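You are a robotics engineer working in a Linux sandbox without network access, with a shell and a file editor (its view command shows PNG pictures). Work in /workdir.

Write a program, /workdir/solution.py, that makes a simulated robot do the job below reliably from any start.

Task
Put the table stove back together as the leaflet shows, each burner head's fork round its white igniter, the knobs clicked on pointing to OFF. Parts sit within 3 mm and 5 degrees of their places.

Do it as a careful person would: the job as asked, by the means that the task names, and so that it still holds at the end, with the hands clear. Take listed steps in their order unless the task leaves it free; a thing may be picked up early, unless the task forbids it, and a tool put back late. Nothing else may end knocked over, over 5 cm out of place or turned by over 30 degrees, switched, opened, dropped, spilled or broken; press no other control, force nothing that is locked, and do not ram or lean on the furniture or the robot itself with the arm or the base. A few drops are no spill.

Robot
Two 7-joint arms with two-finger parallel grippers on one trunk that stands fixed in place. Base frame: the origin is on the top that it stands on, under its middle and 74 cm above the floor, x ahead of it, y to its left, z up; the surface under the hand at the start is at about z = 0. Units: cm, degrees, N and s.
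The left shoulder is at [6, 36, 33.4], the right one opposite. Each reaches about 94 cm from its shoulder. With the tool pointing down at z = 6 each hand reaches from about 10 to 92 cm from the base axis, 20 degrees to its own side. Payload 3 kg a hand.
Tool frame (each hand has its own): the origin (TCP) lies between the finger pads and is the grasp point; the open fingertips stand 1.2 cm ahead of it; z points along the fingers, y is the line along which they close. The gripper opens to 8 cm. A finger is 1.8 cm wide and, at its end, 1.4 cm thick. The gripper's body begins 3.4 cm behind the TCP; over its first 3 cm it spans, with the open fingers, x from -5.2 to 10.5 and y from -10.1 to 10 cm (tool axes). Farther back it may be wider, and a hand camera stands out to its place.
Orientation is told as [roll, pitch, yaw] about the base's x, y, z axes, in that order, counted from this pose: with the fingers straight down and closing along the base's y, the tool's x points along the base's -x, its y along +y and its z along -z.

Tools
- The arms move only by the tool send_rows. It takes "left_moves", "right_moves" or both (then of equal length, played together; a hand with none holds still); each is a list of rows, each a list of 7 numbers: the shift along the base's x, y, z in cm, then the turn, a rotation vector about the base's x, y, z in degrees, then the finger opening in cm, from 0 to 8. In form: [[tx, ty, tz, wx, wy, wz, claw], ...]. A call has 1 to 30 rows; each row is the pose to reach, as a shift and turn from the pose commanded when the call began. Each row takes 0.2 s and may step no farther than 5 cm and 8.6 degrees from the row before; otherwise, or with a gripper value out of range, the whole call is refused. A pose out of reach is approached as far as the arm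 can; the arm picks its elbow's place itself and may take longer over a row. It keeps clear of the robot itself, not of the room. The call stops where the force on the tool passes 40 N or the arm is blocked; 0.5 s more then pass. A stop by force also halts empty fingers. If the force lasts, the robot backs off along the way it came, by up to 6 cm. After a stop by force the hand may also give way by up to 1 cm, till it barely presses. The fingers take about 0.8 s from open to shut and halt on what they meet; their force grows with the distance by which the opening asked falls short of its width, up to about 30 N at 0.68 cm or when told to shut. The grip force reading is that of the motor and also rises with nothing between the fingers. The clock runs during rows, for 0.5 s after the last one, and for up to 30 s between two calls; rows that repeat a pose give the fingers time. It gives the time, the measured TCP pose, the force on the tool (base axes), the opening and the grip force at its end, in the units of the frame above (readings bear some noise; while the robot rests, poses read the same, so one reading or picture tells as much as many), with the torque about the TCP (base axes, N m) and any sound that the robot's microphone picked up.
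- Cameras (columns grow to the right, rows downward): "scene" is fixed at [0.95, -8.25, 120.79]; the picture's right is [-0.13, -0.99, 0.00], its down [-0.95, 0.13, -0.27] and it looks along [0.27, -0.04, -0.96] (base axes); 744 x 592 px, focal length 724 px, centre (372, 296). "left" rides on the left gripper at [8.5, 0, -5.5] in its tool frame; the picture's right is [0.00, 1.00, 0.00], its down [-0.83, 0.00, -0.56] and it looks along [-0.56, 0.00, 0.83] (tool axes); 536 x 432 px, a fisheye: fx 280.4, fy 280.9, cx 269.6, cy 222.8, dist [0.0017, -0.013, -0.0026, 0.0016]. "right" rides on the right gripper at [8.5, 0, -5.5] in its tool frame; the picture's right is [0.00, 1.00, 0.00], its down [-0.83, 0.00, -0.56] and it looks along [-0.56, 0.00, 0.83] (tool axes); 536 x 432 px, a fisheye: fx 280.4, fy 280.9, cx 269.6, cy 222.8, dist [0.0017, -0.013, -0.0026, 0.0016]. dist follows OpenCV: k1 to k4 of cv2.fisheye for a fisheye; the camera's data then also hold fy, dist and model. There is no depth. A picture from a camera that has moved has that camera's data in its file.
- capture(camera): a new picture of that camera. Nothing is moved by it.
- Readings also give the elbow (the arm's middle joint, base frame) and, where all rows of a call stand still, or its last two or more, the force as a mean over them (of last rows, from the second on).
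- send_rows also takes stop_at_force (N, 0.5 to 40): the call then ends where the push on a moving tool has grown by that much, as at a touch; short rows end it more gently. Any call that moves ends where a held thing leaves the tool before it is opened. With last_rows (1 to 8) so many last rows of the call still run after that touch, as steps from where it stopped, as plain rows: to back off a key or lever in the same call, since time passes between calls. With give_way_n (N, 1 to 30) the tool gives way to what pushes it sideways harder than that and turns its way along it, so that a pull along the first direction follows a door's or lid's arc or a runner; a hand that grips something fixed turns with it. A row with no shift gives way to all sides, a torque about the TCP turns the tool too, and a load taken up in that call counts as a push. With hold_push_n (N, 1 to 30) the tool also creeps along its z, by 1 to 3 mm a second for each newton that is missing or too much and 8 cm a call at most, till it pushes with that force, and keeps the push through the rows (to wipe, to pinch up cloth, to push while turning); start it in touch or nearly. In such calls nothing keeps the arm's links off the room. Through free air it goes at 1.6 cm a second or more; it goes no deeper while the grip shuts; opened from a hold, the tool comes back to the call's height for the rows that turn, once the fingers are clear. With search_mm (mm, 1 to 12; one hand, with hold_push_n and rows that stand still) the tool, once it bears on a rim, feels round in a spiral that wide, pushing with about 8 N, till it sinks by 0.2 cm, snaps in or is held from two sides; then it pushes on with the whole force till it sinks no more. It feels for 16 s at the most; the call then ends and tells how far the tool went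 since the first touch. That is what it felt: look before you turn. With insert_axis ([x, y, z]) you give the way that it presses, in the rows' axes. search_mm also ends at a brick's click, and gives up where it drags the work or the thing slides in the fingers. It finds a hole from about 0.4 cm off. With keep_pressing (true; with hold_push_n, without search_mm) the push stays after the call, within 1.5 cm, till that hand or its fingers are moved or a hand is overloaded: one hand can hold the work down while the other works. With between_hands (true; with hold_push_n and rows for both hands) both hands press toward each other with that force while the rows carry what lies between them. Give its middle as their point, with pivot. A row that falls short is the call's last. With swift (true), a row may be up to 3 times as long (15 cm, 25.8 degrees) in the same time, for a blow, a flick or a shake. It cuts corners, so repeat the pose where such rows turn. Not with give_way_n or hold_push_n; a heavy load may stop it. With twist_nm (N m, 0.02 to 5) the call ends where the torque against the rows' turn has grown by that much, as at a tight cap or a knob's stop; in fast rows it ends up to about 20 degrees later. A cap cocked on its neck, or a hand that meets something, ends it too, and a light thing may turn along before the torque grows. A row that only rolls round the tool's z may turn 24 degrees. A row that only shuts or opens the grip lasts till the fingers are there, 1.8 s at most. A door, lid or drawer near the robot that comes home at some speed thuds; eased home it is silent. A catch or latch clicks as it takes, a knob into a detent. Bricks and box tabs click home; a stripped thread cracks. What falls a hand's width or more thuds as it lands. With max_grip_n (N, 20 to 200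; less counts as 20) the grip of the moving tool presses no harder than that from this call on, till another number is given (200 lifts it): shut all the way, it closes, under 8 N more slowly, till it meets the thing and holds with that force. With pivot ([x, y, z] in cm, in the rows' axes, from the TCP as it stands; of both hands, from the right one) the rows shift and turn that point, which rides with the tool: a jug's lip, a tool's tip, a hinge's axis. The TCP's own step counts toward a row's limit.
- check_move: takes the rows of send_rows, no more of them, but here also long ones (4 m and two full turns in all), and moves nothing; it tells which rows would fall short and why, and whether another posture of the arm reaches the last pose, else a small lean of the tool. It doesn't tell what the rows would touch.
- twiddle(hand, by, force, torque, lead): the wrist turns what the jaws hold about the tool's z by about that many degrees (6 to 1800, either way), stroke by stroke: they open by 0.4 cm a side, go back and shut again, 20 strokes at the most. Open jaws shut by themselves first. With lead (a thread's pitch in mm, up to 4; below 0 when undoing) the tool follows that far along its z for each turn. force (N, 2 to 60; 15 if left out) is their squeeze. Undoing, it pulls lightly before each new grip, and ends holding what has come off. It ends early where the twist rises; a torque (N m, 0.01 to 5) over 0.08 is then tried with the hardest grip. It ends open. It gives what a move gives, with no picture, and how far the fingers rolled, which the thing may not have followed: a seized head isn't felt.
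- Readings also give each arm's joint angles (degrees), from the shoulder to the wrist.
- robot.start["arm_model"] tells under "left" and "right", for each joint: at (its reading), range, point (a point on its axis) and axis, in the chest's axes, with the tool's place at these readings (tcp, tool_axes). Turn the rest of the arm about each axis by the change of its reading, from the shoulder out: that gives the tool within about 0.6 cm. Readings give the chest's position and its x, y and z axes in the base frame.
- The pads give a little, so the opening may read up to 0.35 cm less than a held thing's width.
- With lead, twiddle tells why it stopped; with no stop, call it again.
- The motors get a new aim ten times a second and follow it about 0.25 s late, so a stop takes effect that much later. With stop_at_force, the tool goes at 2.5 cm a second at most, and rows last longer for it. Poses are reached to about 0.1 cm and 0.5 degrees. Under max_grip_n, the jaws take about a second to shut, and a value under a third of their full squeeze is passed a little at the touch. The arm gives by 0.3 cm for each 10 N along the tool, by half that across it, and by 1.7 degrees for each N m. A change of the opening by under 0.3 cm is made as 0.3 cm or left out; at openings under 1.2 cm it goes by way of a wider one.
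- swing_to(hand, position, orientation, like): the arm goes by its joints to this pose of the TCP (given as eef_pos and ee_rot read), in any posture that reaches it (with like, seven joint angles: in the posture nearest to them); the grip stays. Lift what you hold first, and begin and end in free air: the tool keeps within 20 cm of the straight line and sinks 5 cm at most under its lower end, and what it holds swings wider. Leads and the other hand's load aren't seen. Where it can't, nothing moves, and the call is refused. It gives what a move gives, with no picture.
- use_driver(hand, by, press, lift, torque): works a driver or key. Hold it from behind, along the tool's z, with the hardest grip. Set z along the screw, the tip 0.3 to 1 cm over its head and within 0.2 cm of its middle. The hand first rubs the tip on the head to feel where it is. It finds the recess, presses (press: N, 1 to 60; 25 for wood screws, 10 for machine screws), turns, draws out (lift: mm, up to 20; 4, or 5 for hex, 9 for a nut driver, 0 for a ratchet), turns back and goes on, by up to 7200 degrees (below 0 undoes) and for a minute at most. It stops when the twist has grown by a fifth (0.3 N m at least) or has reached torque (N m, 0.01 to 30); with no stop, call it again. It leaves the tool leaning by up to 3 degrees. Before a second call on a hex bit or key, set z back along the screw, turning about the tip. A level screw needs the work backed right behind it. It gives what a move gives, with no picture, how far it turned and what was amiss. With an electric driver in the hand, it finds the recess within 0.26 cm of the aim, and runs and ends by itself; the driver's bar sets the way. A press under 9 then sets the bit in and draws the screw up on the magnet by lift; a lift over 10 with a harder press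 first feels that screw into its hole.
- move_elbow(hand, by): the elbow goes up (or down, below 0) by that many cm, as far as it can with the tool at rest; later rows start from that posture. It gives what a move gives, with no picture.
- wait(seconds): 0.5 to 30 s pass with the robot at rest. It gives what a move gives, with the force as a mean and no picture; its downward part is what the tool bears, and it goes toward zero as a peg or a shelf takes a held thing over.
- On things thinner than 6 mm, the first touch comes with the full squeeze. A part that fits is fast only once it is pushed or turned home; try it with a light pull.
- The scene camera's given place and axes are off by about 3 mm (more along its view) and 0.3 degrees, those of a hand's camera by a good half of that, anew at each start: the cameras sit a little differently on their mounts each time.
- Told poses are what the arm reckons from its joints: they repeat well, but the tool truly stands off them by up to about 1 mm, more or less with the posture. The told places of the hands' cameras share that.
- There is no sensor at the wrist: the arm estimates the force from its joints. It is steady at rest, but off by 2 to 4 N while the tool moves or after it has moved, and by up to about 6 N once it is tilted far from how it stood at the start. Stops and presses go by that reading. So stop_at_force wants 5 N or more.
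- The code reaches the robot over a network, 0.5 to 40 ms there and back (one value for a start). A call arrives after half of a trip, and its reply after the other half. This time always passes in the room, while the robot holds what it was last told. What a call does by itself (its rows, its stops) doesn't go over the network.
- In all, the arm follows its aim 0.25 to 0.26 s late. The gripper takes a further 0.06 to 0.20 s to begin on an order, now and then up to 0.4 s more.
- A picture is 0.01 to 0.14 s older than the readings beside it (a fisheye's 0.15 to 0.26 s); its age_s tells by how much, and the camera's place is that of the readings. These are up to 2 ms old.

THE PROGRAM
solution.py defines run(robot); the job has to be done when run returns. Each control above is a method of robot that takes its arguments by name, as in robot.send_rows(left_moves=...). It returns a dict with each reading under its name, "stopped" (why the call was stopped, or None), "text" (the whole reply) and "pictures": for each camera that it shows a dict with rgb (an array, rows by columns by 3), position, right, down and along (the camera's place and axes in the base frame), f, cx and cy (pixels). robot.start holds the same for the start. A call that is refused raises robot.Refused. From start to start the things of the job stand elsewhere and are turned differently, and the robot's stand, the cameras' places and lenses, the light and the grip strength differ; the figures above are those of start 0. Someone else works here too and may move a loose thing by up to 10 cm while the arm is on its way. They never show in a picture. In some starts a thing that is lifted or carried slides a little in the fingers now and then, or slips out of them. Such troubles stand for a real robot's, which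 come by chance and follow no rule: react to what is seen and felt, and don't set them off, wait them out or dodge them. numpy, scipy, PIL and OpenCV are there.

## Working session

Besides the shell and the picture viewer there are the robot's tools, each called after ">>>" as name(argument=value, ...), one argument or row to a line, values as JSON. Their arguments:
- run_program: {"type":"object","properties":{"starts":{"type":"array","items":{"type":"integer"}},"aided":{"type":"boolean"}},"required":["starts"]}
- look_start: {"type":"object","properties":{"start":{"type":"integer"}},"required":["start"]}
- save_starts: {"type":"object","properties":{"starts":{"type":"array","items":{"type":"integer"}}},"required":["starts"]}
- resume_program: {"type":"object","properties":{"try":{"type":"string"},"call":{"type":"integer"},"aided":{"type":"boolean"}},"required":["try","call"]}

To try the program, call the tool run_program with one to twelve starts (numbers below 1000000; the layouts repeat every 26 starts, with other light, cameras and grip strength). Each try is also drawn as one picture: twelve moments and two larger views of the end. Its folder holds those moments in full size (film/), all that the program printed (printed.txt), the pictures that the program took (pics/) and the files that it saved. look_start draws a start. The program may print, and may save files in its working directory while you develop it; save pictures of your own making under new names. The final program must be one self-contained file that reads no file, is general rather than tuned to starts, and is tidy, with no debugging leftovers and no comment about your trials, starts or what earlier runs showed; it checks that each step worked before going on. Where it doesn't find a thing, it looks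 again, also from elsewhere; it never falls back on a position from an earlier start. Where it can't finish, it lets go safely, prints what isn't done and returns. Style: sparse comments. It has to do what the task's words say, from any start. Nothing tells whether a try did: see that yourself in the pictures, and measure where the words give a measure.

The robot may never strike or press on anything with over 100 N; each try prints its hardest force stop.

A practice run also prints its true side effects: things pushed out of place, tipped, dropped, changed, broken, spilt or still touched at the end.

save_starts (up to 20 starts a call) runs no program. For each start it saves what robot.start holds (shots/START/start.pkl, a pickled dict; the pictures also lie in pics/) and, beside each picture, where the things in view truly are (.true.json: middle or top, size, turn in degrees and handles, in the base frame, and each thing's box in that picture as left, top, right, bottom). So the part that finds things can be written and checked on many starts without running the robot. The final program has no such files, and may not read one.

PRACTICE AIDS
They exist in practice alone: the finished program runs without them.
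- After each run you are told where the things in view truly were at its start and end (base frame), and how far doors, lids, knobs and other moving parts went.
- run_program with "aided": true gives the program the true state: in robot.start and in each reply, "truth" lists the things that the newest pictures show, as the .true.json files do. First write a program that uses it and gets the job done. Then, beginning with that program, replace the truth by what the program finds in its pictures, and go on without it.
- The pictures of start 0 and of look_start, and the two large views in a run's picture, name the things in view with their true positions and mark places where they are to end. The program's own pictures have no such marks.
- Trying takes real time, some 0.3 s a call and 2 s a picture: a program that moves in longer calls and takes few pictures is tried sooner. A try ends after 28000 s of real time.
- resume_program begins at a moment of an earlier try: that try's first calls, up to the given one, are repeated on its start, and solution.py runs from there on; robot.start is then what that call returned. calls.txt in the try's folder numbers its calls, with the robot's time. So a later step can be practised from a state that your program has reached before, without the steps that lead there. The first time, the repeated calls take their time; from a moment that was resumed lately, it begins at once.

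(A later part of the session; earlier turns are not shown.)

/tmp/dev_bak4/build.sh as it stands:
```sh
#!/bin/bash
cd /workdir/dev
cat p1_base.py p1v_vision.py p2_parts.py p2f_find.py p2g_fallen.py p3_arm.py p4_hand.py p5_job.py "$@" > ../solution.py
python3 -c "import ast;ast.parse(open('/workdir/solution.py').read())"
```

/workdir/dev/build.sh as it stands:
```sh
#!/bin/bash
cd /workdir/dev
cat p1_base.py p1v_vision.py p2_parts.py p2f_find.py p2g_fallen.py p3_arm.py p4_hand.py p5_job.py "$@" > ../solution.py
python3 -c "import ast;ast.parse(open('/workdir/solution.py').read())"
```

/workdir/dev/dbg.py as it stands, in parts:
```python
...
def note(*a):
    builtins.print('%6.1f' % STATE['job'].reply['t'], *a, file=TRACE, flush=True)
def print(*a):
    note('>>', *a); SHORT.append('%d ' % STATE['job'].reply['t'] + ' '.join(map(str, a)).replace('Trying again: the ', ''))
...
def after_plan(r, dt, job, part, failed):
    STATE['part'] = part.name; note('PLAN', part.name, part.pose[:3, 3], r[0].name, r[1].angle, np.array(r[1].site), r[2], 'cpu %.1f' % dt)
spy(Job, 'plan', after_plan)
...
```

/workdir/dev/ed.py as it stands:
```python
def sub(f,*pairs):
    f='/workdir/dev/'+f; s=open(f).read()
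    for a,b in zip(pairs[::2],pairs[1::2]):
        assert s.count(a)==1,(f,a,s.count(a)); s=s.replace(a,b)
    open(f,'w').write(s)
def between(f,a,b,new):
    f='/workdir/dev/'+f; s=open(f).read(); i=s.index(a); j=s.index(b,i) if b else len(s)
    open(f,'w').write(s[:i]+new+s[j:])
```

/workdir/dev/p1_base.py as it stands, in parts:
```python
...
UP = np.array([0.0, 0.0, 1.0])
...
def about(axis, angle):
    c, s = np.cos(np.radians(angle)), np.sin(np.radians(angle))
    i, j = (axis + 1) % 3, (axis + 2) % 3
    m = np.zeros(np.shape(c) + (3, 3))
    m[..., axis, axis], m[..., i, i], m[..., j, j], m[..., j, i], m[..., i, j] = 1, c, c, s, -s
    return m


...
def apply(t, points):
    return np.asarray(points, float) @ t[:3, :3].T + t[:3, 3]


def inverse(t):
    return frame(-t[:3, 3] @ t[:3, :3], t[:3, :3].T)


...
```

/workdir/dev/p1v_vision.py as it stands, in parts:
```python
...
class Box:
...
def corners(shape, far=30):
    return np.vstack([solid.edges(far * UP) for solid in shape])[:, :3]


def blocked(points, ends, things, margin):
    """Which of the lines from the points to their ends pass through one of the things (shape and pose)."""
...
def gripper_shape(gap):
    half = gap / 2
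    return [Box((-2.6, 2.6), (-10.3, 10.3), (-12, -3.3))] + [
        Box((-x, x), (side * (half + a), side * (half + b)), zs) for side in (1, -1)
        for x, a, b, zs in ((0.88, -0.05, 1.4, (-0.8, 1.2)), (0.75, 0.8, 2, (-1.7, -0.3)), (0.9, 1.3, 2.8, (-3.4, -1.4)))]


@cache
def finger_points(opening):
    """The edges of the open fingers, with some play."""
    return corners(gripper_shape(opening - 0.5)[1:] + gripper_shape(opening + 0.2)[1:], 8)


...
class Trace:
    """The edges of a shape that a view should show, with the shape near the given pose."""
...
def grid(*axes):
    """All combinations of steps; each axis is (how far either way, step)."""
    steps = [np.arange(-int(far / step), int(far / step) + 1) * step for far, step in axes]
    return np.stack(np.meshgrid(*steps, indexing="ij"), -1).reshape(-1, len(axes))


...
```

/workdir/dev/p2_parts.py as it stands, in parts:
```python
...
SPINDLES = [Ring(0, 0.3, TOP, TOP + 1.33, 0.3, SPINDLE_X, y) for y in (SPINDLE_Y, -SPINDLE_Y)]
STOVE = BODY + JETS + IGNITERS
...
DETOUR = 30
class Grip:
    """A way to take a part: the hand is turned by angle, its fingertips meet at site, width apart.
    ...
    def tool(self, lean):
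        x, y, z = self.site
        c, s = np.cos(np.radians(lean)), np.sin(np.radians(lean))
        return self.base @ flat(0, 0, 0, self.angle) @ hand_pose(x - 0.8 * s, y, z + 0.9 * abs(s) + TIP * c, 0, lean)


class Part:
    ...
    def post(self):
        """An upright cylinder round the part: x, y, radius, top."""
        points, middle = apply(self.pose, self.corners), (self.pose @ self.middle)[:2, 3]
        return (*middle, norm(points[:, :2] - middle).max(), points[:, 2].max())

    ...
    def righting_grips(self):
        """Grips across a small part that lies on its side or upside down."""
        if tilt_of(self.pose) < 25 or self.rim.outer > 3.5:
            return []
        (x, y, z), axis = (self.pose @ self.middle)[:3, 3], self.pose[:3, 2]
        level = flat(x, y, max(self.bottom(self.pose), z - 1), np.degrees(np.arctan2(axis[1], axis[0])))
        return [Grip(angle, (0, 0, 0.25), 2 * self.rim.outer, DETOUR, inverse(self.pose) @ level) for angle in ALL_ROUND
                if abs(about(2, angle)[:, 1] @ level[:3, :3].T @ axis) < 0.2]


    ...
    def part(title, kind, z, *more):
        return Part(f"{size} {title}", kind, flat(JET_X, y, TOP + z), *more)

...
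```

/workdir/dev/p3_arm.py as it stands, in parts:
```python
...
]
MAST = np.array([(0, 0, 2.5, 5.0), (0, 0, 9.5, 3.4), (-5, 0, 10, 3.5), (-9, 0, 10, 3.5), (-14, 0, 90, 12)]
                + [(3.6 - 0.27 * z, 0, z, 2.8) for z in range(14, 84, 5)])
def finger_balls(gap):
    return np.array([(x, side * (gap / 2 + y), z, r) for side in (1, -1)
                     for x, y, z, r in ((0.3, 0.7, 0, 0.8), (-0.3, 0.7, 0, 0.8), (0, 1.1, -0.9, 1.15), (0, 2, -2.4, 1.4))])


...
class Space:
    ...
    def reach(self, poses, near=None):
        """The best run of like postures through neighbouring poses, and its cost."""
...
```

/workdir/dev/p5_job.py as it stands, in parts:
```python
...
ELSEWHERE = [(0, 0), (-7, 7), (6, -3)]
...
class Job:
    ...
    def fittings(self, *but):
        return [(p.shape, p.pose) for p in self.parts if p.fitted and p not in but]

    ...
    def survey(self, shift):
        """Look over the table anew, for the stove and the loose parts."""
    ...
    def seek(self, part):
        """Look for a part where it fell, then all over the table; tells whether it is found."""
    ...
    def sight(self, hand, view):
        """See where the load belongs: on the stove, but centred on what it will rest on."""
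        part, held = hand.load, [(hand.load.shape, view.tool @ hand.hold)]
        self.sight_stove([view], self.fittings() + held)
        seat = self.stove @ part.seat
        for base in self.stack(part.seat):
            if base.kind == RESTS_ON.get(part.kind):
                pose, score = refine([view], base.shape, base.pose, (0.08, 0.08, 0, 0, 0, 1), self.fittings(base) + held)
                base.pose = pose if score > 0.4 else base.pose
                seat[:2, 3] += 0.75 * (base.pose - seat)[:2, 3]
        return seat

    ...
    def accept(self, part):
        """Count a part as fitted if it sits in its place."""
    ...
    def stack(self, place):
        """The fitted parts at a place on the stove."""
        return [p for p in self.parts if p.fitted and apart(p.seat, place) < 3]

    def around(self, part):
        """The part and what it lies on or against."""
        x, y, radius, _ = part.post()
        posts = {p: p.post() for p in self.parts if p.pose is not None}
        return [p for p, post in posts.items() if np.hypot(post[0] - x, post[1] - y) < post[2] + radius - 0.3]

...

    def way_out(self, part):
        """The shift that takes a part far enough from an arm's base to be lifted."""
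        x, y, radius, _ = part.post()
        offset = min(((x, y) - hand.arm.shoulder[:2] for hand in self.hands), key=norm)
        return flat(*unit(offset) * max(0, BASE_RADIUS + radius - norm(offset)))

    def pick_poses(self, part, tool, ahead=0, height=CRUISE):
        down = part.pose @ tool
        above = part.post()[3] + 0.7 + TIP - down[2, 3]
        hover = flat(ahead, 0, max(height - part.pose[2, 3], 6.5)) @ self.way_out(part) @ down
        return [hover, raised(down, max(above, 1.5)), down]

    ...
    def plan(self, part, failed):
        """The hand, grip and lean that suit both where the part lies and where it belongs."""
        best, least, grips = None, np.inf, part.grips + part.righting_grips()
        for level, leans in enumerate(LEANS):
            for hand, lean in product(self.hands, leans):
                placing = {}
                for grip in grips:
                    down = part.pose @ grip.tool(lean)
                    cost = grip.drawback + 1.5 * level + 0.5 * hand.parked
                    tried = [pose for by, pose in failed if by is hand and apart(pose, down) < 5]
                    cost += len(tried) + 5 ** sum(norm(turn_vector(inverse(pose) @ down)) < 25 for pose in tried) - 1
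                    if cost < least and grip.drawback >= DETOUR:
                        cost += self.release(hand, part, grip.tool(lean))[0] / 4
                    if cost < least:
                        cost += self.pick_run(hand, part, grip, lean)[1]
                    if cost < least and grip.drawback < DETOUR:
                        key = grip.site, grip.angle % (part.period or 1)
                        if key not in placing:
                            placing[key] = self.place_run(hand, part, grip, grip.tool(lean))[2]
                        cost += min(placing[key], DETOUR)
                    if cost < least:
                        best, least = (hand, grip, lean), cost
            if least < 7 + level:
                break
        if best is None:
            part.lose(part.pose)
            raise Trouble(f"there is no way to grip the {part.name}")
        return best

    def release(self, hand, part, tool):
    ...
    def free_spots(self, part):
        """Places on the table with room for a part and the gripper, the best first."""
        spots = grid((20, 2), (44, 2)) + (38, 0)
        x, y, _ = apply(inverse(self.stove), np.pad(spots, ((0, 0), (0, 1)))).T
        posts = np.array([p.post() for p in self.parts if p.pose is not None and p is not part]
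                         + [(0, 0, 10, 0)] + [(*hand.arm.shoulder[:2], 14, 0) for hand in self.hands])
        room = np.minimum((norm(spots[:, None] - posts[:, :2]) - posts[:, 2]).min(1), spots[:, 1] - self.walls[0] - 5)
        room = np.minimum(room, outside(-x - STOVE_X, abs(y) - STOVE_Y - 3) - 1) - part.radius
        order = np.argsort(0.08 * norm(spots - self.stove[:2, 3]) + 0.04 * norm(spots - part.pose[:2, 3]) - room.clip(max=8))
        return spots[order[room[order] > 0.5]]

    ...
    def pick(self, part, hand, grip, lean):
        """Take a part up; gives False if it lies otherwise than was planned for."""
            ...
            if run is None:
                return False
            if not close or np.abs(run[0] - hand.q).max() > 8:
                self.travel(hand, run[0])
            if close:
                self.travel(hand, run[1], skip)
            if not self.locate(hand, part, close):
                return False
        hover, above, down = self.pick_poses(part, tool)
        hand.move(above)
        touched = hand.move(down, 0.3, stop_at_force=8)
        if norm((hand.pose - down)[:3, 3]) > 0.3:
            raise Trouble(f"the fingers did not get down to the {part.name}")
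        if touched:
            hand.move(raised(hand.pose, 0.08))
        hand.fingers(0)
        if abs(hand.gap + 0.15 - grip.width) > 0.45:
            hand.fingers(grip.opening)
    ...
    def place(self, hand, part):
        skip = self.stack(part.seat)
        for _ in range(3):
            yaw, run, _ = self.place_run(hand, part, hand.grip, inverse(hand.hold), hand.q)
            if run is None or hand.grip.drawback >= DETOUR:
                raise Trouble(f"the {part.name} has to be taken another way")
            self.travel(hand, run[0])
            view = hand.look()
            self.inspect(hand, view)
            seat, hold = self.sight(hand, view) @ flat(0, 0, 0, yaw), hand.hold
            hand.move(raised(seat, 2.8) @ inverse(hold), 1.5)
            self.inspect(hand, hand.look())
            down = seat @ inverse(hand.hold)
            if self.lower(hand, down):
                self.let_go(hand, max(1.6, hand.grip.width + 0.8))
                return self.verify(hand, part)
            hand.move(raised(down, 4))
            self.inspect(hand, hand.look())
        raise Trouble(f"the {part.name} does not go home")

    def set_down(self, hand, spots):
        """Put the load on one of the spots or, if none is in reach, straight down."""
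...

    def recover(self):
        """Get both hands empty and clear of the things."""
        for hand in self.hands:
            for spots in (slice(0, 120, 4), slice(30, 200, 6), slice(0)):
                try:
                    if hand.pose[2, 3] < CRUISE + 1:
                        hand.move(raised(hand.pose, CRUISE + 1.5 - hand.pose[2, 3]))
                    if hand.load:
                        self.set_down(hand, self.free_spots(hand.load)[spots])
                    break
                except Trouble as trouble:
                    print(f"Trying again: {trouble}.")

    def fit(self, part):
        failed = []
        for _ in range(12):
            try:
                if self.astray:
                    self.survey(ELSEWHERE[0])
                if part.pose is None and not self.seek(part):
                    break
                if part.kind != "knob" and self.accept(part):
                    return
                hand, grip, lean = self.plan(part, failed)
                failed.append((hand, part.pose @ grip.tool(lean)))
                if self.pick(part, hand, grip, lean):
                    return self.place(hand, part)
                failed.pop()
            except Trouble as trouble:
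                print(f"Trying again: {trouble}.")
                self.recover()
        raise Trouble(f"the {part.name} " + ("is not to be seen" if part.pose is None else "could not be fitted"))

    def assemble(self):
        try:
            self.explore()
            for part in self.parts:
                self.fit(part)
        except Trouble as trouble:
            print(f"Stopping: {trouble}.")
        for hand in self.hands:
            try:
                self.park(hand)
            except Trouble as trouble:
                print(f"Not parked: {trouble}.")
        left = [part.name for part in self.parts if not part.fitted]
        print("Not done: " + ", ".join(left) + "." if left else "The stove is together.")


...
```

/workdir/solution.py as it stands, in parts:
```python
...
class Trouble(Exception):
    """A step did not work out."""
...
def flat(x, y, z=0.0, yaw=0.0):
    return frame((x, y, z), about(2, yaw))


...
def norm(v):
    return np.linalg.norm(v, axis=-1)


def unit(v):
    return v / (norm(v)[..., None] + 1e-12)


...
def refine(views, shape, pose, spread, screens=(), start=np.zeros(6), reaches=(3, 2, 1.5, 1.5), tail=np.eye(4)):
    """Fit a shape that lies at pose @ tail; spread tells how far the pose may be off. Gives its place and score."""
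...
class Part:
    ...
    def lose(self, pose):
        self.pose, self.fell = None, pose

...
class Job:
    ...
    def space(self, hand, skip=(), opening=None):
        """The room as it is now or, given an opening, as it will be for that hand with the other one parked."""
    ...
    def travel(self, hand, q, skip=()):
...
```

```bash
cd /workdir/runs && awk '/DROP part small flame/{f=1} f' 027_start192/trace.txt | cut -c1-200 | head -34; echo; grep -n -B4 -A2 "arm was stopped" 027_start190/trace.txt | cut -c1-220;  grep -n "passed 40\|40 N" 027_start19[02]/trace.txt | cut -c1-220
```

```text
 979.3 >> Trying again: DROP part small flame crown.
1001.8   #116 rims [47.78 15.36] [array([52.18, 15.33,  0.04])]
1031.8   #119 unravel small flame crown [52.18 15.33  0.04] 3 0.57 err [ 0.05 -0.02  0.  ] yaw 0.0 tilt 0.0/0 true [52.0, 15.5, 0.6] cpu 12
1031.8 PLAN small flame crown [52.05 15.48  0.  ] left 315 [0.   0.   0.12] 0 cpu 1.4
1049.7   #122 match small flame crown 0.69 err [0.07 0.01 0.  ] yaw 0.0 tilt 0.0/0 true [52.0, 15.5, 0.6]
1052.1   #123 locate 0.40 moved [0.08 0.02] -0.00
1054.8      send_rows left [52.14 15.48  1.78] F [-0.8, 0.1, 2.0] gap 5.69 | the force on the tool changed by as much as was asked; the commanded p | []
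1054.8 >> Trying again: the fingers did not get down to the small flame crown.
1058.2 PLAN small flame crown [52.12 15.45  0.  ] left 135 [0.   0.   0.12] 0 cpu 1.5
1066.9   #124 match small flame crown 0.56 err [-0.   -0.07 -0.  ] yaw 0.0 tilt 0.0/0 true [52.0, 15.5, 0.6]
1069.4   #125 locate 0.48 moved [-0.04  0.02] 0.00
1072.2      send_rows left [52.04 15.53  1.75] F [-0.4, 1.0, 1.5] gap 5.69 | the force on the tool changed by as much as was asked; the commanded p | []
1072.2 >> Trying again: the fingers did not get down to the small flame crown.
1075.5 PLAN small flame crown [51.99 15.47  0.  ] right 135 [0.   0.   0.12] 0 cpu 0.9
1084.7   #126 match small flame crown 0.54 err [-0.04 -0.04 -0.  ] yaw 0.0 tilt 0.0/0 true [52.0, 15.5, 0.6]
1087.0   #127 locate 0.49 moved [-0.02  0.01] 0.00
1089.8 >> Trying again: the fingers did not get down to the small flame crown.
1093.1 PLAN small flame crown [51.97 15.48  0.  ] right 315 [0.   0.   0.12] 0 cpu 1.0
1101.1   #128 match small flame crown 0.57 err [ 0.03  0.02 -0.  ] yaw 0.0 tilt 0.0/0 true [52.0, 15.5, 0.6]
1103.4   #129 locate 0.43 moved [0.04 0.  ] 0.01
1106.4      send_rows right [52.13 15.46  1.74] F [0.2, -3.3, 0.3] gap 5.69 | the force on the tool changed by as much as was asked; the commanded p | []
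1106.4 >> Trying again: the fingers did not get down to the small flame crown.
1109.8 PLAN small flame crown [52.05 15.48  0.  ] right 315 [0.   0.   0.12] 0 cpu 1.2
1113.9   #130 match small flame crown 0.53 err [ 0.03  0.03 -0.  ] yaw 0.0 tilt 0.0/0 true [52.0, 15.5, 0.6]
1116.3   #131 locate 0.42 moved [ 0.04 -0.  ] 0.00
1119.0 >> Trying again: the fingers did not get down to the small flame crown.
1122.4 PLAN small flame crown [52.04 15.5   0.  ] right 150 [0.   0.   0.12] 22 cpu 4.2
1133.0   #132 match small flame crown 0.43 err [-0.05 -0.06 -0.  ] yaw 0.0 tilt 0.0/0 true [52.0, 15.5, 0.6]
1135.3   #133 locate 0.64 moved [-0.02  0.03] 0.00
1137.8      send_rows right [51.99 15.22  2.49] F [1.3, -3.8, -0.4] gap 5.69 | the force on the tool changed by as much as was asked; the commanded p | []
1137.8 >> Trying again: the fingers did not get down to the small flame crown.
1140.9 PLAN small flame crown [51.97 15.46  0.  ] left 90 [0.   0.   0.12] 0 cpu 1.5
1149.4   #134 match small flame crown 0.54 err [ 0.01 -0.05 -0.  ] yaw 0.0 tilt 0.0/0 true [52.0, 15.5, 0.6]
1149.4 PLAN small flame crown [52.01 15.45  0.  ] left 135 [0.   0.   0.12] 0 cpu 1.5

208-1202.1 >> Trying again: the fingers did not get down to the small burner cap.
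209-1205.2 PLAN small burner cap [36.97 14.57  0.12] left 90 [0.   0.   0.12] 33 cpu 13.0
210-1228.4   #144 locate small burner cap 0.83 err [-0.03  0.07 -0.02] yaw 0.0 tilt 5.0/4 true [36.9, 14.5, 0.8] gap 5.87 n 1 col 1.00
211-1230.4      swing_to left [37.2  14.6   4.77] F [0.1, 0.1, 3.9] gap 5.87 | the force on the tool passed its limit at 40 N (the readings are from  | []
212:1230.4 >> Trying again: the left arm was stopped on its way.
213-1233.1 PLAN small burner cap [36.91 14.62  0.08] left 270 [0.   0.   0.12] -36 cpu 9.4
214-1249.7   #145 locate small burner cap 0.90 err [-0.07 -0.1  -0.03] yaw 0.0 tilt 5.1/4 true [36.9, 14.6, 0.8] gap 5.87 n 1 col 1.00
027_start190/trace.txt:211:1230.4      swing_to left [37.2  14.6   4.77] F [0.1, 0.1, 3.9] gap 5.87 | the force on the tool passed its limit at 40 N (the readings are from  | []
027_start192/trace.txt:208:1192.0      send_rows left [52.08 15.15  2.69] F [0.6, -0.6, 1.2] gap 5.69 | the force on the tool passed its limit at 40 N (the readings are from  | []
```

```bash
cd /workdir/dev && cat ed.py && python3 - <<'E'
from ed import *
sub('p1v_vision.py','''def finger_points(opening):
    """The edges of the open fingers, with some play."""
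    return corners(gripper_shape(opening - 0.5)[1:] + gripper_shape(opening + 0.2)[1:], 8)
''','''def gripper_points(opening):
    """The edges of the open fingers and the underside of the gripper's body, with some play."""
    fingers = corners(gripper_shape(opening - 0.5)[1:] + gripper_shape(opening + 0.2)[1:], 8)
    return np.vstack([fingers, grid((2, 0.5), (10, 0.5), (0, 1)) - 3.2 * UP])
''')
sub('p2_parts.py','''        return [Grip(angle, (0, 0, 0.25), 2 * self.rim.outer, DETOUR, inverse(self.pose) @ level) for angle in ALL_ROUND
                if abs(about(2, angle)[:, 1] @ level[:3, :3].T @ axis) < 0.2]
''','''        return [Grip(angle, (0, 0, height), 2 * self.rim.outer, DETOUR + more, inverse(self.pose) @ level)
                for angle in ALL_ROUND for height, more in ((0.25, 0), (0.7, 8))
                if abs(about(2, angle)[:, 1] @ level[:3, :3].T @ axis) < 0.2]
''')
between('p5_job.py','    def around(self, part):','    def way_out(','''    def around(self, part, within=-0.3):
        """The part and what lies on it, under it or within some distance of it; what is near and tall comes first."""
        x, y, radius, _ = part.post()
        posts = {p: p.post() for p in self.parts if p.pose is not None}
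        gaps = {p: np.hypot(post[0] - x, post[1] - y) - post[2] - radius for p, post in posts.items()}
        return sorted((p for p in gaps if gaps[p] < within), key=lambda p: gaps[p] - posts[p][3])

    def gets_at(self, part, grip, lean, around):
        """Whether the open gripper can come straight down on a part."""
        points = apply(part.pose @ grip.tool(lean), gripper_points(grip.opening))
        things = [(p.shape, p.pose) for p in around] + [(STOVE + SPINDLES, self.stove)]
        return points[:, 2].min() > -0.05 and not blocked(points, points + 9 * UP, things, 0.02).any()

''')
E
grep -n "def way_out" p5_job.py; sed -n '/def around/,/def pick_poses/p' p5_job.py
```

```text
def sub(f,*pairs):
    f='/workdir/dev/'+f; s=open(f).read()
    for a,b in zip(pairs[::2],pairs[1::2]):
        assert s.count(a)==1,(f,a,s.count(a)); s=s.replace(a,b)
    open(f,'w').write(s)
def between(f,a,b,new):
    f='/workdir/dev/'+f; s=open(f).read(); i=s.index(a); j=s.index(b,i) if b else len(s)
    open(f,'w').write(s[:i]+new+s[j:])
268:    def way_out(self, part):
    def around(self, part, within=-0.3):
        """The part and what lies on it, under it or within some distance of it; what is near and tall comes first."""
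        x, y, radius, _ = part.post()
        posts = {p: p.post() for p in self.parts if p.pose is not None}
        gaps = {p: np.hypot(post[0] - x, post[1] - y) - post[2] - radius for p, post in posts.items()}
        return sorted((p for p in gaps if gaps[p] < within), key=lambda p: gaps[p] - posts[p][3])

    def gets_at(self, part, grip, lean, around):
        """Whether the open gripper can come straight down on a part."""
        points = apply(part.pose @ grip.tool(lean), gripper_points(grip.opening))
        things = [(p.shape, p.pose) for p in around] + [(STOVE + SPINDLES, self.stove)]
        return points[:, 2].min() > -0.05 and not blocked(points, points + 9 * UP, things, 0.02).any()

    def way_out(self, part):
        """The shift that takes a part far enough from an arm's base to be lifted."""
        x, y, radius, _ = part.post()
        offset = min(((x, y) - hand.arm.shoulder[:2] for hand in self.hands), key=norm)
        return flat(*unit(offset) * max(0, BASE_RADIUS + radius - norm(offset)))

    def pick_poses(self, part, tool, ahead=0, height=CRUISE):
```

```bash
cd /workdir/dev && python3 - <<'E'
from ed import *
sub('p5_job.py','''        if best is None:
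            part.lose(part.pose)
            raise Trouble(f"there is no way to grip the {part.name}")
        return best
''','''        return best
''','''        """The hand, grip and lean that suit both where the part lies and where it belongs."""''',
'''        """The hand, grip and lean that suit both where the part lies and where it belongs, or None."""''',
'''        hover, above, down = self.pick_poses(part, tool)
''','''        _, above, down = self.pick_poses(part, tool)
''','''        skip = self.stack(part.seat)
        for _ in range(3):
''','''        for _ in range(3):
''','''        order = np.argsort(0.08 * norm(spots - self.stove[:2, 3]) + 0.04 * norm(spots - part.pose[:2, 3]) - room.clip(max=8))
''','''        way = 0.08 * norm(spots - self.stove[:2, 3]) + 0.04 * norm(spots - part.pose[:2, 3])
        order = np.argsort(way - room.clip(max=8))
''','''                pose, score = refine([view], base.shape, base.pose, (0.08, 0.08, 0, 0, 0, 1), self.fittings(base) + held)
''','''                screens = self.fittings(base) + held
                pose, score = refine([view], base.shape, base.pose, (0.08, 0.08, 0, 0, 0, 1), screens)
''','''    def recover(self):''','''    def make_room(self, part):
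        """Carry off the loose part that is most in a part's way."""
        blocker = next((p for p in self.around(part, 6) if p is not part and not p.fitted), None)
        choice = blocker and self.plan(blocker, [])
        if choice and self.pick(blocker, *choice):
            self.set_down(choice[0], self.free_spots(blocker)[:120:4])

    def recover(self):''')
between('p5_job.py','    def fit(self, part):','    def assemble(','''    def fit(self, part):
        failed = []
        for attempt in range(12):
            try:
                if self.astray:
                    self.survey(ELSEWHERE[0])
                if part.pose is None and not self.seek(part):
                    break
                if part.kind != "knob" and self.accept(part):
                    return
                choice = self.plan(part, failed)
                if choice is None or attempt == 7:
                    self.make_room(part)
                    part.lose(part.pose)
                    raise Trouble(f"the {part.name} was hard to get at")
                hand, grip, lean = choice
                failed.append((hand, part.pose @ grip.tool(lean)))
                if self.pick(part, hand, grip, lean):
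                    return self.place(hand, part)
                failed.pop()
            except Trouble as trouble:
                print(f"Trying again: {trouble}.")
                self.recover()
        else:
            raise Trouble(f"the {part.name} could not be fitted")
        raise Trouble(f"the {part.name} is not to be seen")

''')
sub('dbg.py',"STATE['part'] = part.name; note('PLAN'","STATE['part'] = part.name; note('PLAN none', part.name) if r is None else note('PLAN'")
E
./build.sh; awk 'length>120{print FNR": "$0}' ../solution.py
```

```text
132:                 for z in np.linspace(self.bottom, self.top - self.bevel, 3 + int((self.top - self.bottom) * dense))[1:-1]:
165:         ends = (self.bounds + [[-margin], [margin]] - (points @ self.turn)[:, None]) / (rays @ self.turn + 1e-9)[:, None]
204:         for x, a, b, zs in ((0.88, -0.05, 1.4, (-0.8, 1.2)), (0.75, 0.8, 2, (-1.7, -0.3)), (0.9, 1.3, 2.8, (-3.4, -1.4)))]
278:         traces = [(pose, Trace(self, shape, pose, things[:i] + things[i + 1:])) for i, (shape, pose) in enumerate(things)]
676:     spread = [0.3] * 3 + [0.15] * 3 + [0.5, 0.5, 0.02, 0.03, 0.03, 1] + [0.03, 0.03, 0.01, 0.04, 0.04, 0.04] * len(views)
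799:                      for x, y, z, r in ((0.3, 0.7, 0, 0.8), (-0.3, 0.7, 0, 0.8), (0, 1.1, -0.9, 1.15), (0, 2, -2.4, 1.4))])
```

```bash
cd /workdir/dev && python3 - <<'E'
from ed import *
sub('p1v_vision.py','''                for z in np.linspace(self.bottom, self.top - self.bevel, 3 + int((self.top - self.bottom) * dense))[1:-1]:
''','''                count = 3 + int((self.top - self.bottom) * dense)
                for z in np.linspace(self.bottom, self.top - self.bevel, count)[1:-1]:
''','''        ends = (self.bounds + [[-margin], [margin]] - (points @ self.turn)[:, None]) / (rays @ self.turn + 1e-9)[:, None]
''','''        points, rays = points @ self.turn, rays @ self.turn
        ends = (self.bounds + [[-margin], [margin]] - points[:, None]) / (rays + 1e-9)[:, None]
''','''    half = gap / 2
    return [Box((-2.6, 2.6), (-10.3, 10.3), (-12, -3.3))] + [
        Box((-x, x), (side * (half + a), side * (half + b)), zs) for side in (1, -1)
        for x, a, b, zs in ((0.88, -0.05, 1.4, (-0.8, 1.2)), (0.75, 0.8, 2, (-1.7, -0.3)), (0.9, 1.3, 2.8, (-3.4, -1.4)))]
''','''    finger = (0.88, -0.05, 1.4, (-0.8, 1.2)), (0.75, 0.8, 2, (-1.7, -0.3)), (0.9, 1.3, 2.8, (-3.4, -1.4))
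    return [Box((-2.6, 2.6), (-10.3, 10.3), (-12, -3.3))] + [
        Box((-x, x), (side * (gap / 2 + a), side * (gap / 2 + b)), zs) for side in (1, -1) for x, a, b, zs in finger]
''','''        traces = [(pose, Trace(self, shape, pose, things[:i] + things[i + 1:])) for i, (shape, pose) in enumerate(things)]
        for pose, trace in traces:
''','''        traces = [Trace(self, *thing, things[:i] + things[i + 1:]) for i, thing in enumerate(things)]
        for (_, pose), trace in zip(things, traces):
''')
sub('p2f_find.py','''    spread = [0.3] * 3 + [0.15] * 3 + [0.5, 0.5, 0.02, 0.03, 0.03, 1] + [0.03, 0.03, 0.01, 0.04, 0.04, 0.04] * len(views)
''','''    of_mount, of_stove = [0.3, 0.3, 0.3, 0.15, 0.15, 0.15], [0.5, 0.5, 0.02, 0.03, 0.03, 1]
    spread = of_mount + of_stove + [0.03, 0.03, 0.01, 0.04, 0.04, 0.04] * len(views)
''')
sub('p3_arm.py','''    return np.array([(x, side * (gap / 2 + y), z, r) for side in (1, -1)
                     for x, y, z, r in ((0.3, 0.7, 0, 0.8), (-0.3, 0.7, 0, 0.8), (0, 1.1, -0.9, 1.15), (0, 2, -2.4, 1.4))])
''','''    return np.array([(x, side * (gap / 2 + y), z, r) for side in (1, -1) for x, y, z, r in FINGER])
''','''MAST = np.array(''','''FINGER = [(0.3, 0.7, 0, 0.8), (-0.3, 0.7, 0, 0.8), (0, 1.1, -0.9, 1.15), (0, 2, -2.4, 1.4)]
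MAST = np.array(''')
E
cat > inj4.py <<'E'

# ======== fault injection: drop small parts on or beside a loose pan support
RNG, DROPS, _place = [], set(), Job.place
def place(job, hand, part):
    if not RNG: RNG.append(np.random.default_rng(int(abs(job.robot.start['pictures']['scene']['position'][0]) * 1e4)))
    rng = RNG[0]
    if part in DROPS or part.kind not in ('head', 'crown', 'cap') or rng.random() > 0.6:
        DROPS.add(part); return _place(job, hand, part)
    DROPS.add(part)
    for _ in range(60):
        o = rng.choice([p for p in job.parts if p.pose is not None and p.kind == 'support'])
        at = o.pose[:2, 3] + unit(rng.normal(size=2)) * rng.uniform(0.3, 1.2) * o.radius
        run, cost = job.space(hand).reach([flat(*at, 10, rng.uniform(0, 360)) @ inverse(hand.hold)], hand.q)
        if cost < 6: job.travel(hand, run[0]); break
    hand.load = None; hand.fingers(min(8, hand.grip.width + 1.5)); part.lose(hand.pose @ hand.hold)
    raise Trouble(f'DROP {part.name}')
Job.place = place
_fit = Job.fit
def fit(job, part):
    if part.kind == 'ring': raise Trouble('END OF TEST')
    return _fit(job, part)
Job.fit = fit
E
./build.sh; awk 'length>120{print FNR": "$0}' ../solution.py; ./build.sh dbg.py inj4.py
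```

```text
(no output)
```

>>> run_program(
  starts=[196,197,198,199,200,201],
  aided=true,
)

```text
start 196: the program ran to its end; ended at 1661 s after 817 calls; force stops 0; side effects: none; picture: runs/028_start196/film.png
truly, at the start (base frame, cm): table stove middle [41.8, -7.8, 4.0], turned -91.0 degrees; large drip pan middle [30.2, 28.5, 0.7], turned -60.0 degrees; large burner head middle [37.2, 42.6, 0.9], turned 107.0 degrees; large flame crown middle [24.1, 10.8, 0.6], turned -158.0 degrees; large burner cap middle [47.0, 39.5, 0.7], turned -28.0 degrees; large pan support middle [49.4, 24.9, 2.6], turned -82.0 degrees; small drip pan middle [25.7, -38.1, 0.7], turned -161.0 degrees; small burner head middle [51.2, -35.4, 0.9], turned 106.0 degrees; small flame crown middle [6.8, -15.1, 0.6], turned -38.0 degrees; small burner cap middle [31.8, -50.9, 0.7], turned -165.0 degrees; small pan support middle [45.5, -53.6, 2.6], turned 91.0 degrees; coffee pot ring middle [16.7, -8.2, 0.6], turned 58.0 degrees; gas knob middle [26.0, -12.0, 1.4], turned -103.0 degrees; gas knob middle [52.0, -42.6, 1.4], turned 44.0 degrees; leaflet middle [67.0, -7.4, 13.3], turned -88.0 degrees
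truly, at the end (base frame, cm): table stove middle [41.8, -7.8, 4.0], turned -91.0 degrees; large drip pan middle [43.2, 1.8, 6.7], turned -91.0 degrees; large burner head middle [43.9, 1.9, 7.2], turned -91.0 degrees; large flame crown middle [43.2, 1.9, 8.2], turned 154.0 degrees; large burner cap middle [43.2, 1.9, 8.9], turned 99.0 degrees; large pan support middle [43.3, 1.9, 8.6], turned -1.0 degrees; small drip pan middle [42.8, -18.1, 6.7], turned -91.0 degrees; small burner head middle [43.5, -18.1, 7.2], turned -91.0 degrees; small flame crown middle [42.9, -18.1, 8.2], turned -42.0 degrees; small burner cap middle [42.9, -18.2, 8.9], turned 122.0 degrees; small pan support middle [42.8, -18.1, 8.6], turned -91.0 degrees; coffee pot ring middle [16.7, -8.2, 0.6], turned 58.0 degrees; gas knob middle [26.0, -12.0, 1.4], turned -103.0 degrees; gas knob middle [52.0, -42.6, 1.4], turned 44.0 degrees
201 DROP large burner head. | 296 large burner head has to be taken another way. | refused | 409 large burner head slipped out of the fingers. | 584 DROP large flame crown. | 669 large flame crown has to be taken another way. | 830 DROP small flame crown. | 929 small flame crown was hard to get at. | 1012 small flame crown has to be taken another way. | 1149 DROP large burner cap. | 1229 large burner cap slipped out of the fingers. | 1364 DROP small burner cap. | 1473 small burner cap was hard to get at. | 1657 Stopping: END OF TEST. | 1661 Not done: coffee pot ring, gas knob, gas knob.

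start 197: the program ran to its end; ended at 860 s after 353 calls; force stops 1, the hardest at 40 N; side effects: none; picture: runs/028_start197/film.png
truly, at the start (base frame, cm): table stove middle [43.8, 3.0, 4.0], turned -89.0 degrees; large drip pan middle [29.4, 37.4, 0.7], turned 58.0 degrees; large burner head middle [52.6, 51.5, 0.9], turned -112.0 degrees; large flame crown middle [18.7, -10.5, 0.6], turned 57.0 degrees; large burner cap middle [34.4, 53.9, 0.7], turned 116.0 degrees; large pan support middle [55.3, 36.8, 2.6], turned -175.0 degrees; small drip pan middle [35.0, -32.6, 0.7], turned -176.0 degrees; small burner head middle [20.2, -51.2, 0.9], turned 115.0 degrees; small flame crown middle [7.7, 20.6, 0.6], turned 149.0 degrees; small burner cap middle [45.9, -41.2, 0.7], turned 32.0 degrees; small pan support middle [52.4, -27.5, 2.6], turned -95.0 degrees; coffee pot ring middle [21.0, 9.2, 0.6], turned -48.0 degrees; gas knob middle [13.2, 8.5, 1.4], turned -5.0 degrees; gas knob middle [26.1, -22.0, 1.4], turned -54.0 degrees; leaflet middle [67.4, 2.0, 13.3], turned -90.0 degrees
truly, at the end (base frame, cm): table stove middle [43.8, 3.0, 4.0], turned -89.0 degrees; large drip pan middle [44.9, 12.8, 6.7], turned -90.0 degrees; large burner head middle [69.3, 28.9, 0.9], turned -119.0 degrees; large flame crown middle [18.7, -10.5, 0.6], turned 57.0 degrees; large burner cap middle [34.4, 53.9, 0.7], turned 116.0 degrees; large pan support middle [52.0, 42.1, 2.6], turned -180.0 degrees; small drip pan middle [45.2, -7.3, 6.7], turned -90.0 degrees; small burner head middle [20.2, -51.2, 0.9], turned 115.0 degrees; small flame crown middle [7.7, 20.6, 0.6], turned 149.0 degrees; small burner cap middle [45.9, -41.2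, 0.7], turned 32.0 degrees; small pan support middle [52.4, -27.5, 2.6], turned -95.0 degrees; coffee pot ring middle [21.0, 9.2, 0.6], turned -48.0 degrees; gas knob middle [13.2, 8.5, 1.4], turned -5.0 degrees; gas knob middle [26.1, -22.0, 1.4], turned -54.0 degrees
188 DROP large burner head. | 296 fingers did not get down to the large burner head. | 333 fingers missed the large burner head. | 362 fingers did not get down to the large burner head. | 394 fingers missed the large burner head. | 444 large burner head was hard to get at. | 828 Stopping: the large burner head could not be fitted. | 859 Not done: large burner head, small burner head, large flame crown, small flame crown, large burner cap, small burner cap, large pan support, small pan support, coffee pot ring, gas knob, gas knob.

start 198: the program ran to its end; ended at 1952 s after 939 calls; force stops 0; side effects: none; picture: runs/028_start198/film.png
truly, at the start (base frame, cm): table stove middle [44.1, 0.3, 4.0], turned -90.0 degrees; large drip pan middle [26.7, 38.1, 0.7], turned 37.0 degrees; large burner head middle [44.8, 45.6, 0.9], turned -20.0 degrees; large flame crown middle [26.4, -16.4, 0.6], turned 86.0 degrees; large burner cap middle [53.3, 48.7, 0.7], turned -93.0 degrees; large pan support middle [47.1, 29.1, 2.6], turned -86.0 degrees; small drip pan middle [23.0, -27.8, 0.7], turned -10.0 degrees; small burner head middle [52.9, -51.2, 0.9], turned 60.0 degrees; small flame crown middle [27.2, 23.1, 0.6], turned 155.0 degrees; small burner cap middle [47.3, -43.2, 0.7], turned 31.0 degrees; small pan support middle [45.4, -30.3, 2.6], turned -98.0 degrees; coffee pot ring middle [14.4, -1.0, 0.6], turned -154.0 degrees; gas knob middle [24.8, 1.1, 1.4], turned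 171.0 degrees; gas knob middle [24.5, -5.8, 1.4], turned 92.0 degrees; leaflet middle [67.4, 3.5, 13.3], turned -89.0 degrees
truly, at the end (base frame, cm): table stove middle [44.1, 0.3, 4.0], turned -90.0 degrees; large drip pan middle [45.4, 10.0, 6.7], turned -88.0 degrees; large burner head middle [46.0, 10.0, 7.2], turned -89.0 degrees; large flame crown middle [45.4, 9.9, 8.2], turned 59.0 degrees; large burner cap middle [45.4, 10.0, 8.9], turned -122.0 degrees; large pan support middle [45.3, 10.0, 8.6], turned 90.0 degrees; small drip pan middle [45.3, -10.1, 6.7], turned -89.0 degrees; small burner head middle [46.0, -10.0, 7.2], turned -90.0 degrees; small flame crown middle [45.3, -10.0, 8.2], turned 138.0 degrees; small burner cap middle [45.3, -10.1, 8.9], turned 77.0 degrees; small pan support middle [45.5, -10.0, 8.6], turned 1.0 degrees; coffee pot ring middle [14.4, -1.0, 0.6], turned -154.0 degrees; gas knob middle [24.8, 1.1, 1.4], turned 171.0 degrees; gas knob middle [24.5, -5.8, 1.4], turned 92.0 degrees
196 DROP large burner head. | 338 DROP small burner head. | 452 small burner head was hard to get at. | 602 DROP large flame crown. | 777 large flame crown was hard to get at. | 924 DROP small flame crown. | 1037 DROP large burner cap. | 1141 large burner cap was hard to get at. | 1226 large burner cap has to be taken another way. | refused | 1385 DROP small burner cap. | 1514 small burner cap was hard to get at. | 1591 small burner cap has to be taken another way. | 1705 fingers did not get down to the small burner cap. | 1836 small pan support is no longer where it was. | 1947 Stopping: END OF TEST. | 1951 Not done: coffee pot ring, gas knob, gas knob.

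start 199: the program ran to its end; ended at 1794 s after 916 calls; force stops 0; side effects: none; picture: runs/028_start199/film.png
truly, at the start (base frame, cm): table stove middle [43.8, 1.2, 4.0], turned -89.0 degrees; large drip pan middle [22.9, 33.4, 0.7], turned 23.0 degrees; large burner head middle [25.4, 48.2, 0.9], turned -26.0 degrees; large flame crown middle [24.4, -11.2, 0.6], turned -62.0 degrees; large burner cap middle [58.6, 54.2, 0.7], turned -83.0 degrees; large pan support middle [49.3, 38.8, 2.6], turned -67.0 degrees; small drip pan middle [18.3, -27.1, 0.7], turned -2.0 degrees; small burner head middle [30.8, -28.7, 0.9], turned 32.0 degrees; small flame crown middle [23.4, 10.4, 0.6], turned 108.0 degrees; small burner cap middle [53.5, -49.7, 0.7], turned -127.0 degrees; small pan support middle [44.9, -34.1, 2.6], turned -39.0 degrees; coffee pot ring middle [12.3, 7.4, 0.6], turned 155.0 degrees; gas knob middle [12.4, 16.4, 1.4], turned 74.0 degrees; gas knob middle [12.0, -4.5, 1.4], turned -57.0 degrees; leaflet middle [67.5, 1.4, 13.3], turned -90.0 degrees
truly, at the end (base frame, cm): table stove middle [43.8, 1.2, 4.0], turned -89.0 degrees; large drip pan middle [45.0, 11.0, 6.7], turned -88.0 degrees; large burner head middle [45.6, 11.0, 7.2], turned -89.0 degrees; large flame crown middle [45.0, 11.0, 8.2], turned -120.0 degrees; large burner cap middle [44.9, 10.9, 8.9], turned -82.0 degrees; large pan support middle [45.0, 10.9, 8.6], turned -179.0 degrees; small drip pan middle [45.2, -9.2, 6.7], turned -90.0 degrees; small burner head middle [45.9, -9.1, 7.2], turned -89.0 degrees; small flame crown middle [45.3, -9.1, 8.2], turned -169.0 degrees; small burner cap middle [45.2, -9.0, 8.9], turned 156.0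 degrees; small pan support middle [45.3, -9.0, 8.6], turned -89.0 degrees; coffee pot ring middle [12.3, 7.4, 0.6], turned 155.0 degrees; gas knob middle [12.4, 16.4, 1.4], turned 74.0 degrees; gas knob middle [12.0, -4.5, 1.4], turned -57.0 degrees
refused | 216 DROP large burner head. | 320 large burner head was hard to get at. | 422 large burner head has to be taken another way. | refused | 616 DROP large flame crown. | 725 large flame crown was hard to get at. | 814 large flame crown has to be taken another way. | refused | 945 large flame crown does not sit right. | 1006 DROP small flame crown. | 1083 small flame crown has to be taken another way. | 1321 small flame crown does not go home. | 1430 large burner cap does not go home. | 1511 DROP small burner cap. | 1593 small burner cap has to be taken another way. | 1787 Stopping: END OF TEST. | 1793 Not done: coffee pot ring, gas knob, gas knob.

start 200: the program ran to its end; ended at 1072 s after 566 calls; force stops 0; side effects: none; picture: runs/028_start200/film.png
truly, at the start (base frame, cm): table stove middle [43.0, -0.3, 4.0], turned -92.0 degrees; large drip pan middle [25.6, 31.3, 0.7], turned -150.0 degrees; large burner head middle [42.6, 49.4, 0.9], turned 73.0 degrees; large flame crown middle [13.3, -19.3, 0.6], turned -60.0 degrees; large burner cap middle [18.9, 46.7, 0.7], turned -92.0 degrees; large pan support middle [46.9, 34.7, 2.6], turned -99.0 degrees; small drip pan middle [38.4, -33.8, 0.7], turned 83.0 degrees; small burner head middle [42.0, -50.2, 0.9], turned -86.0 degrees; small flame crown middle [25.8, 16.9, 0.6], turned 175.0 degrees; small burner cap middle [22.2, -18.9, 0.7], turned -128.0 degrees; small pan support middle [56.2, -30.6, 2.6], turned -72.0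 degrees; coffee pot ring middle [22.2, 8.8, 0.6], turned 5.0 degrees; gas knob middle [14.1, 12.6, 1.4], turned -98.0 degrees; gas knob middle [9.1, 0.7, 1.4], turned -106.0 degrees; leaflet middle [67.4, 2.0, 13.3], turned -90.0 degrees
truly, at the end (base frame, cm): table stove middle [43.0, -0.3, 4.0], turned -92.0 degrees; large drip pan middle [44.5, 9.4, 6.7], turned -91.0 degrees; large burner head middle [45.2, 9.3, 7.2], turned -92.0 degrees; large flame crown middle [44.6, 9.4, 8.2], turned -6.0 degrees; large burner cap middle [44.6, 9.5, 8.9], turned -57.0 degrees; large pan support middle [44.6, 9.5, 8.6], turned -92.0 degrees; small drip pan middle [44.0, -10.6, 6.7], turned -93.0 degrees; small burner head middle [44.7, -10.7, 7.2], turned -92.0 degrees; small flame crown middle [44.0, -10.5, 8.2], turned -23.0 degrees; small burner cap middle [43.9, -10.6, 8.9], turned 173.0 degrees; small pan support middle [44.1, -10.7, 8.6], turned 88.0 degrees; coffee pot ring middle [22.2, 8.8, 0.6], turned 5.0 degrees; gas knob middle [14.1, 12.6, 1.4], turned -98.0 degrees; gas knob middle [9.1, 0.7, 1.4], turned -106.0 degrees
248 DROP small burner head. | 430 DROP small flame crown. | 539 small flame crown slipped out of the fingers. | refused | 689 DROP large burner cap. | 810 DROP small burner cap. | 897 small burner cap was hard to get at. | 1067 Stopping: END OF TEST. | 1071 Not done: coffee pot ring, gas knob, gas knob.

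start 201: the program ran to its end; ended at 1637 s after 791 calls; force stops 0; side effects: none; picture: runs/028_start201/film.png
truly, at the start (base frame, cm): table stove middle [43.2, -8.2, 4.0], turned -88.0 degrees; large drip pan middle [31.0, 24.0, 0.7], turned -167.0 degrees; large burner head middle [25.8, 38.4, 0.9], turned -60.0 degrees; large flame crown middle [23.8, -3.0, 0.6], turned -100.0 degrees; large burner cap middle [43.6, 41.8, 0.7], turned 8.0 degrees; large pan support middle [55.6, 22.6, 2.6], turned -87.0 degrees; small drip pan middle [26.8, -40.0, 0.7], turned 149.0 degrees; small burner head middle [12.9, -48.9, 0.9], turned 28.0 degrees; small flame crown middle [16.9, -21.8, 0.6], turned 133.0 degrees; small burner cap middle [38.6, -48.7, 0.7], turned 109.0 degrees; small pan support middle [52.6, -38.9, 2.6], turned 154.0 degrees; coffee pot ring middle [8.2, -16.4, 0.6], turned -168.0 degrees; gas knob middle [23.2, 7.3, 1.4], turned 1.0 degrees; gas knob middle [16.2, 5.5, 1.4], turned 103.0 degrees; leaflet middle [67.4, -8.0, 13.3], turned -90.0 degrees
truly, at the end (base frame, cm): table stove middle [43.2, -8.2, 4.0], turned -88.0 degrees; large drip pan middle [44.1, 1.6, 6.7], turned -88.0 degrees; large burner head middle [44.8, 1.6, 7.2], turned -88.0 degrees; large flame crown middle [44.3, 1.6, 8.2], turned -119.0 degrees; large burner cap middle [44.4, 1.6, 8.9], turned 85.0 degrees; large pan support middle [44.3, 1.6, 8.6], turned 2.0 degrees; small drip pan middle [44.9, -18.5, 6.7], turned -87.0 degrees; small burner head middle [45.6, -18.4, 7.2], turned -88.0 degrees; small flame crown middle [44.9, -18.4, 8.2], turned 150.0 degrees; small burner cap middle [44.8, -18.4, 8.9], turned 88.0 degrees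; small pan support middle [45.0, -18.5, 8.6], turned 92.0 degrees; coffee pot ring middle [8.2, -16.4, 0.6], turned -168.0 degrees; gas knob middle [23.2, 7.3, 1.4], turned 1.0 degrees; gas knob middle [16.2, 5.5, 1.4], turned 103.0 degrees
205 DROP large burner head. | 318 large burner head was hard to get at. | 421 large burner head has to be taken another way. | 602 DROP small burner head. | 699 small burner head has to be taken another way. | refused | 855 DROP large flame crown. | 936 fingers did not get down to the large flame crown. | 975 large flame crown was hard to get at. | 1055 large flame crown has to be taken another way. | 1238 DROP large burner cap. | 1368 DROP small burner cap. | 1468 small burner cap was hard to get at. | 1631 Stopping: END OF TEST. | 1637 Not done: coffee pot ring, gas knob, gas knob.
```

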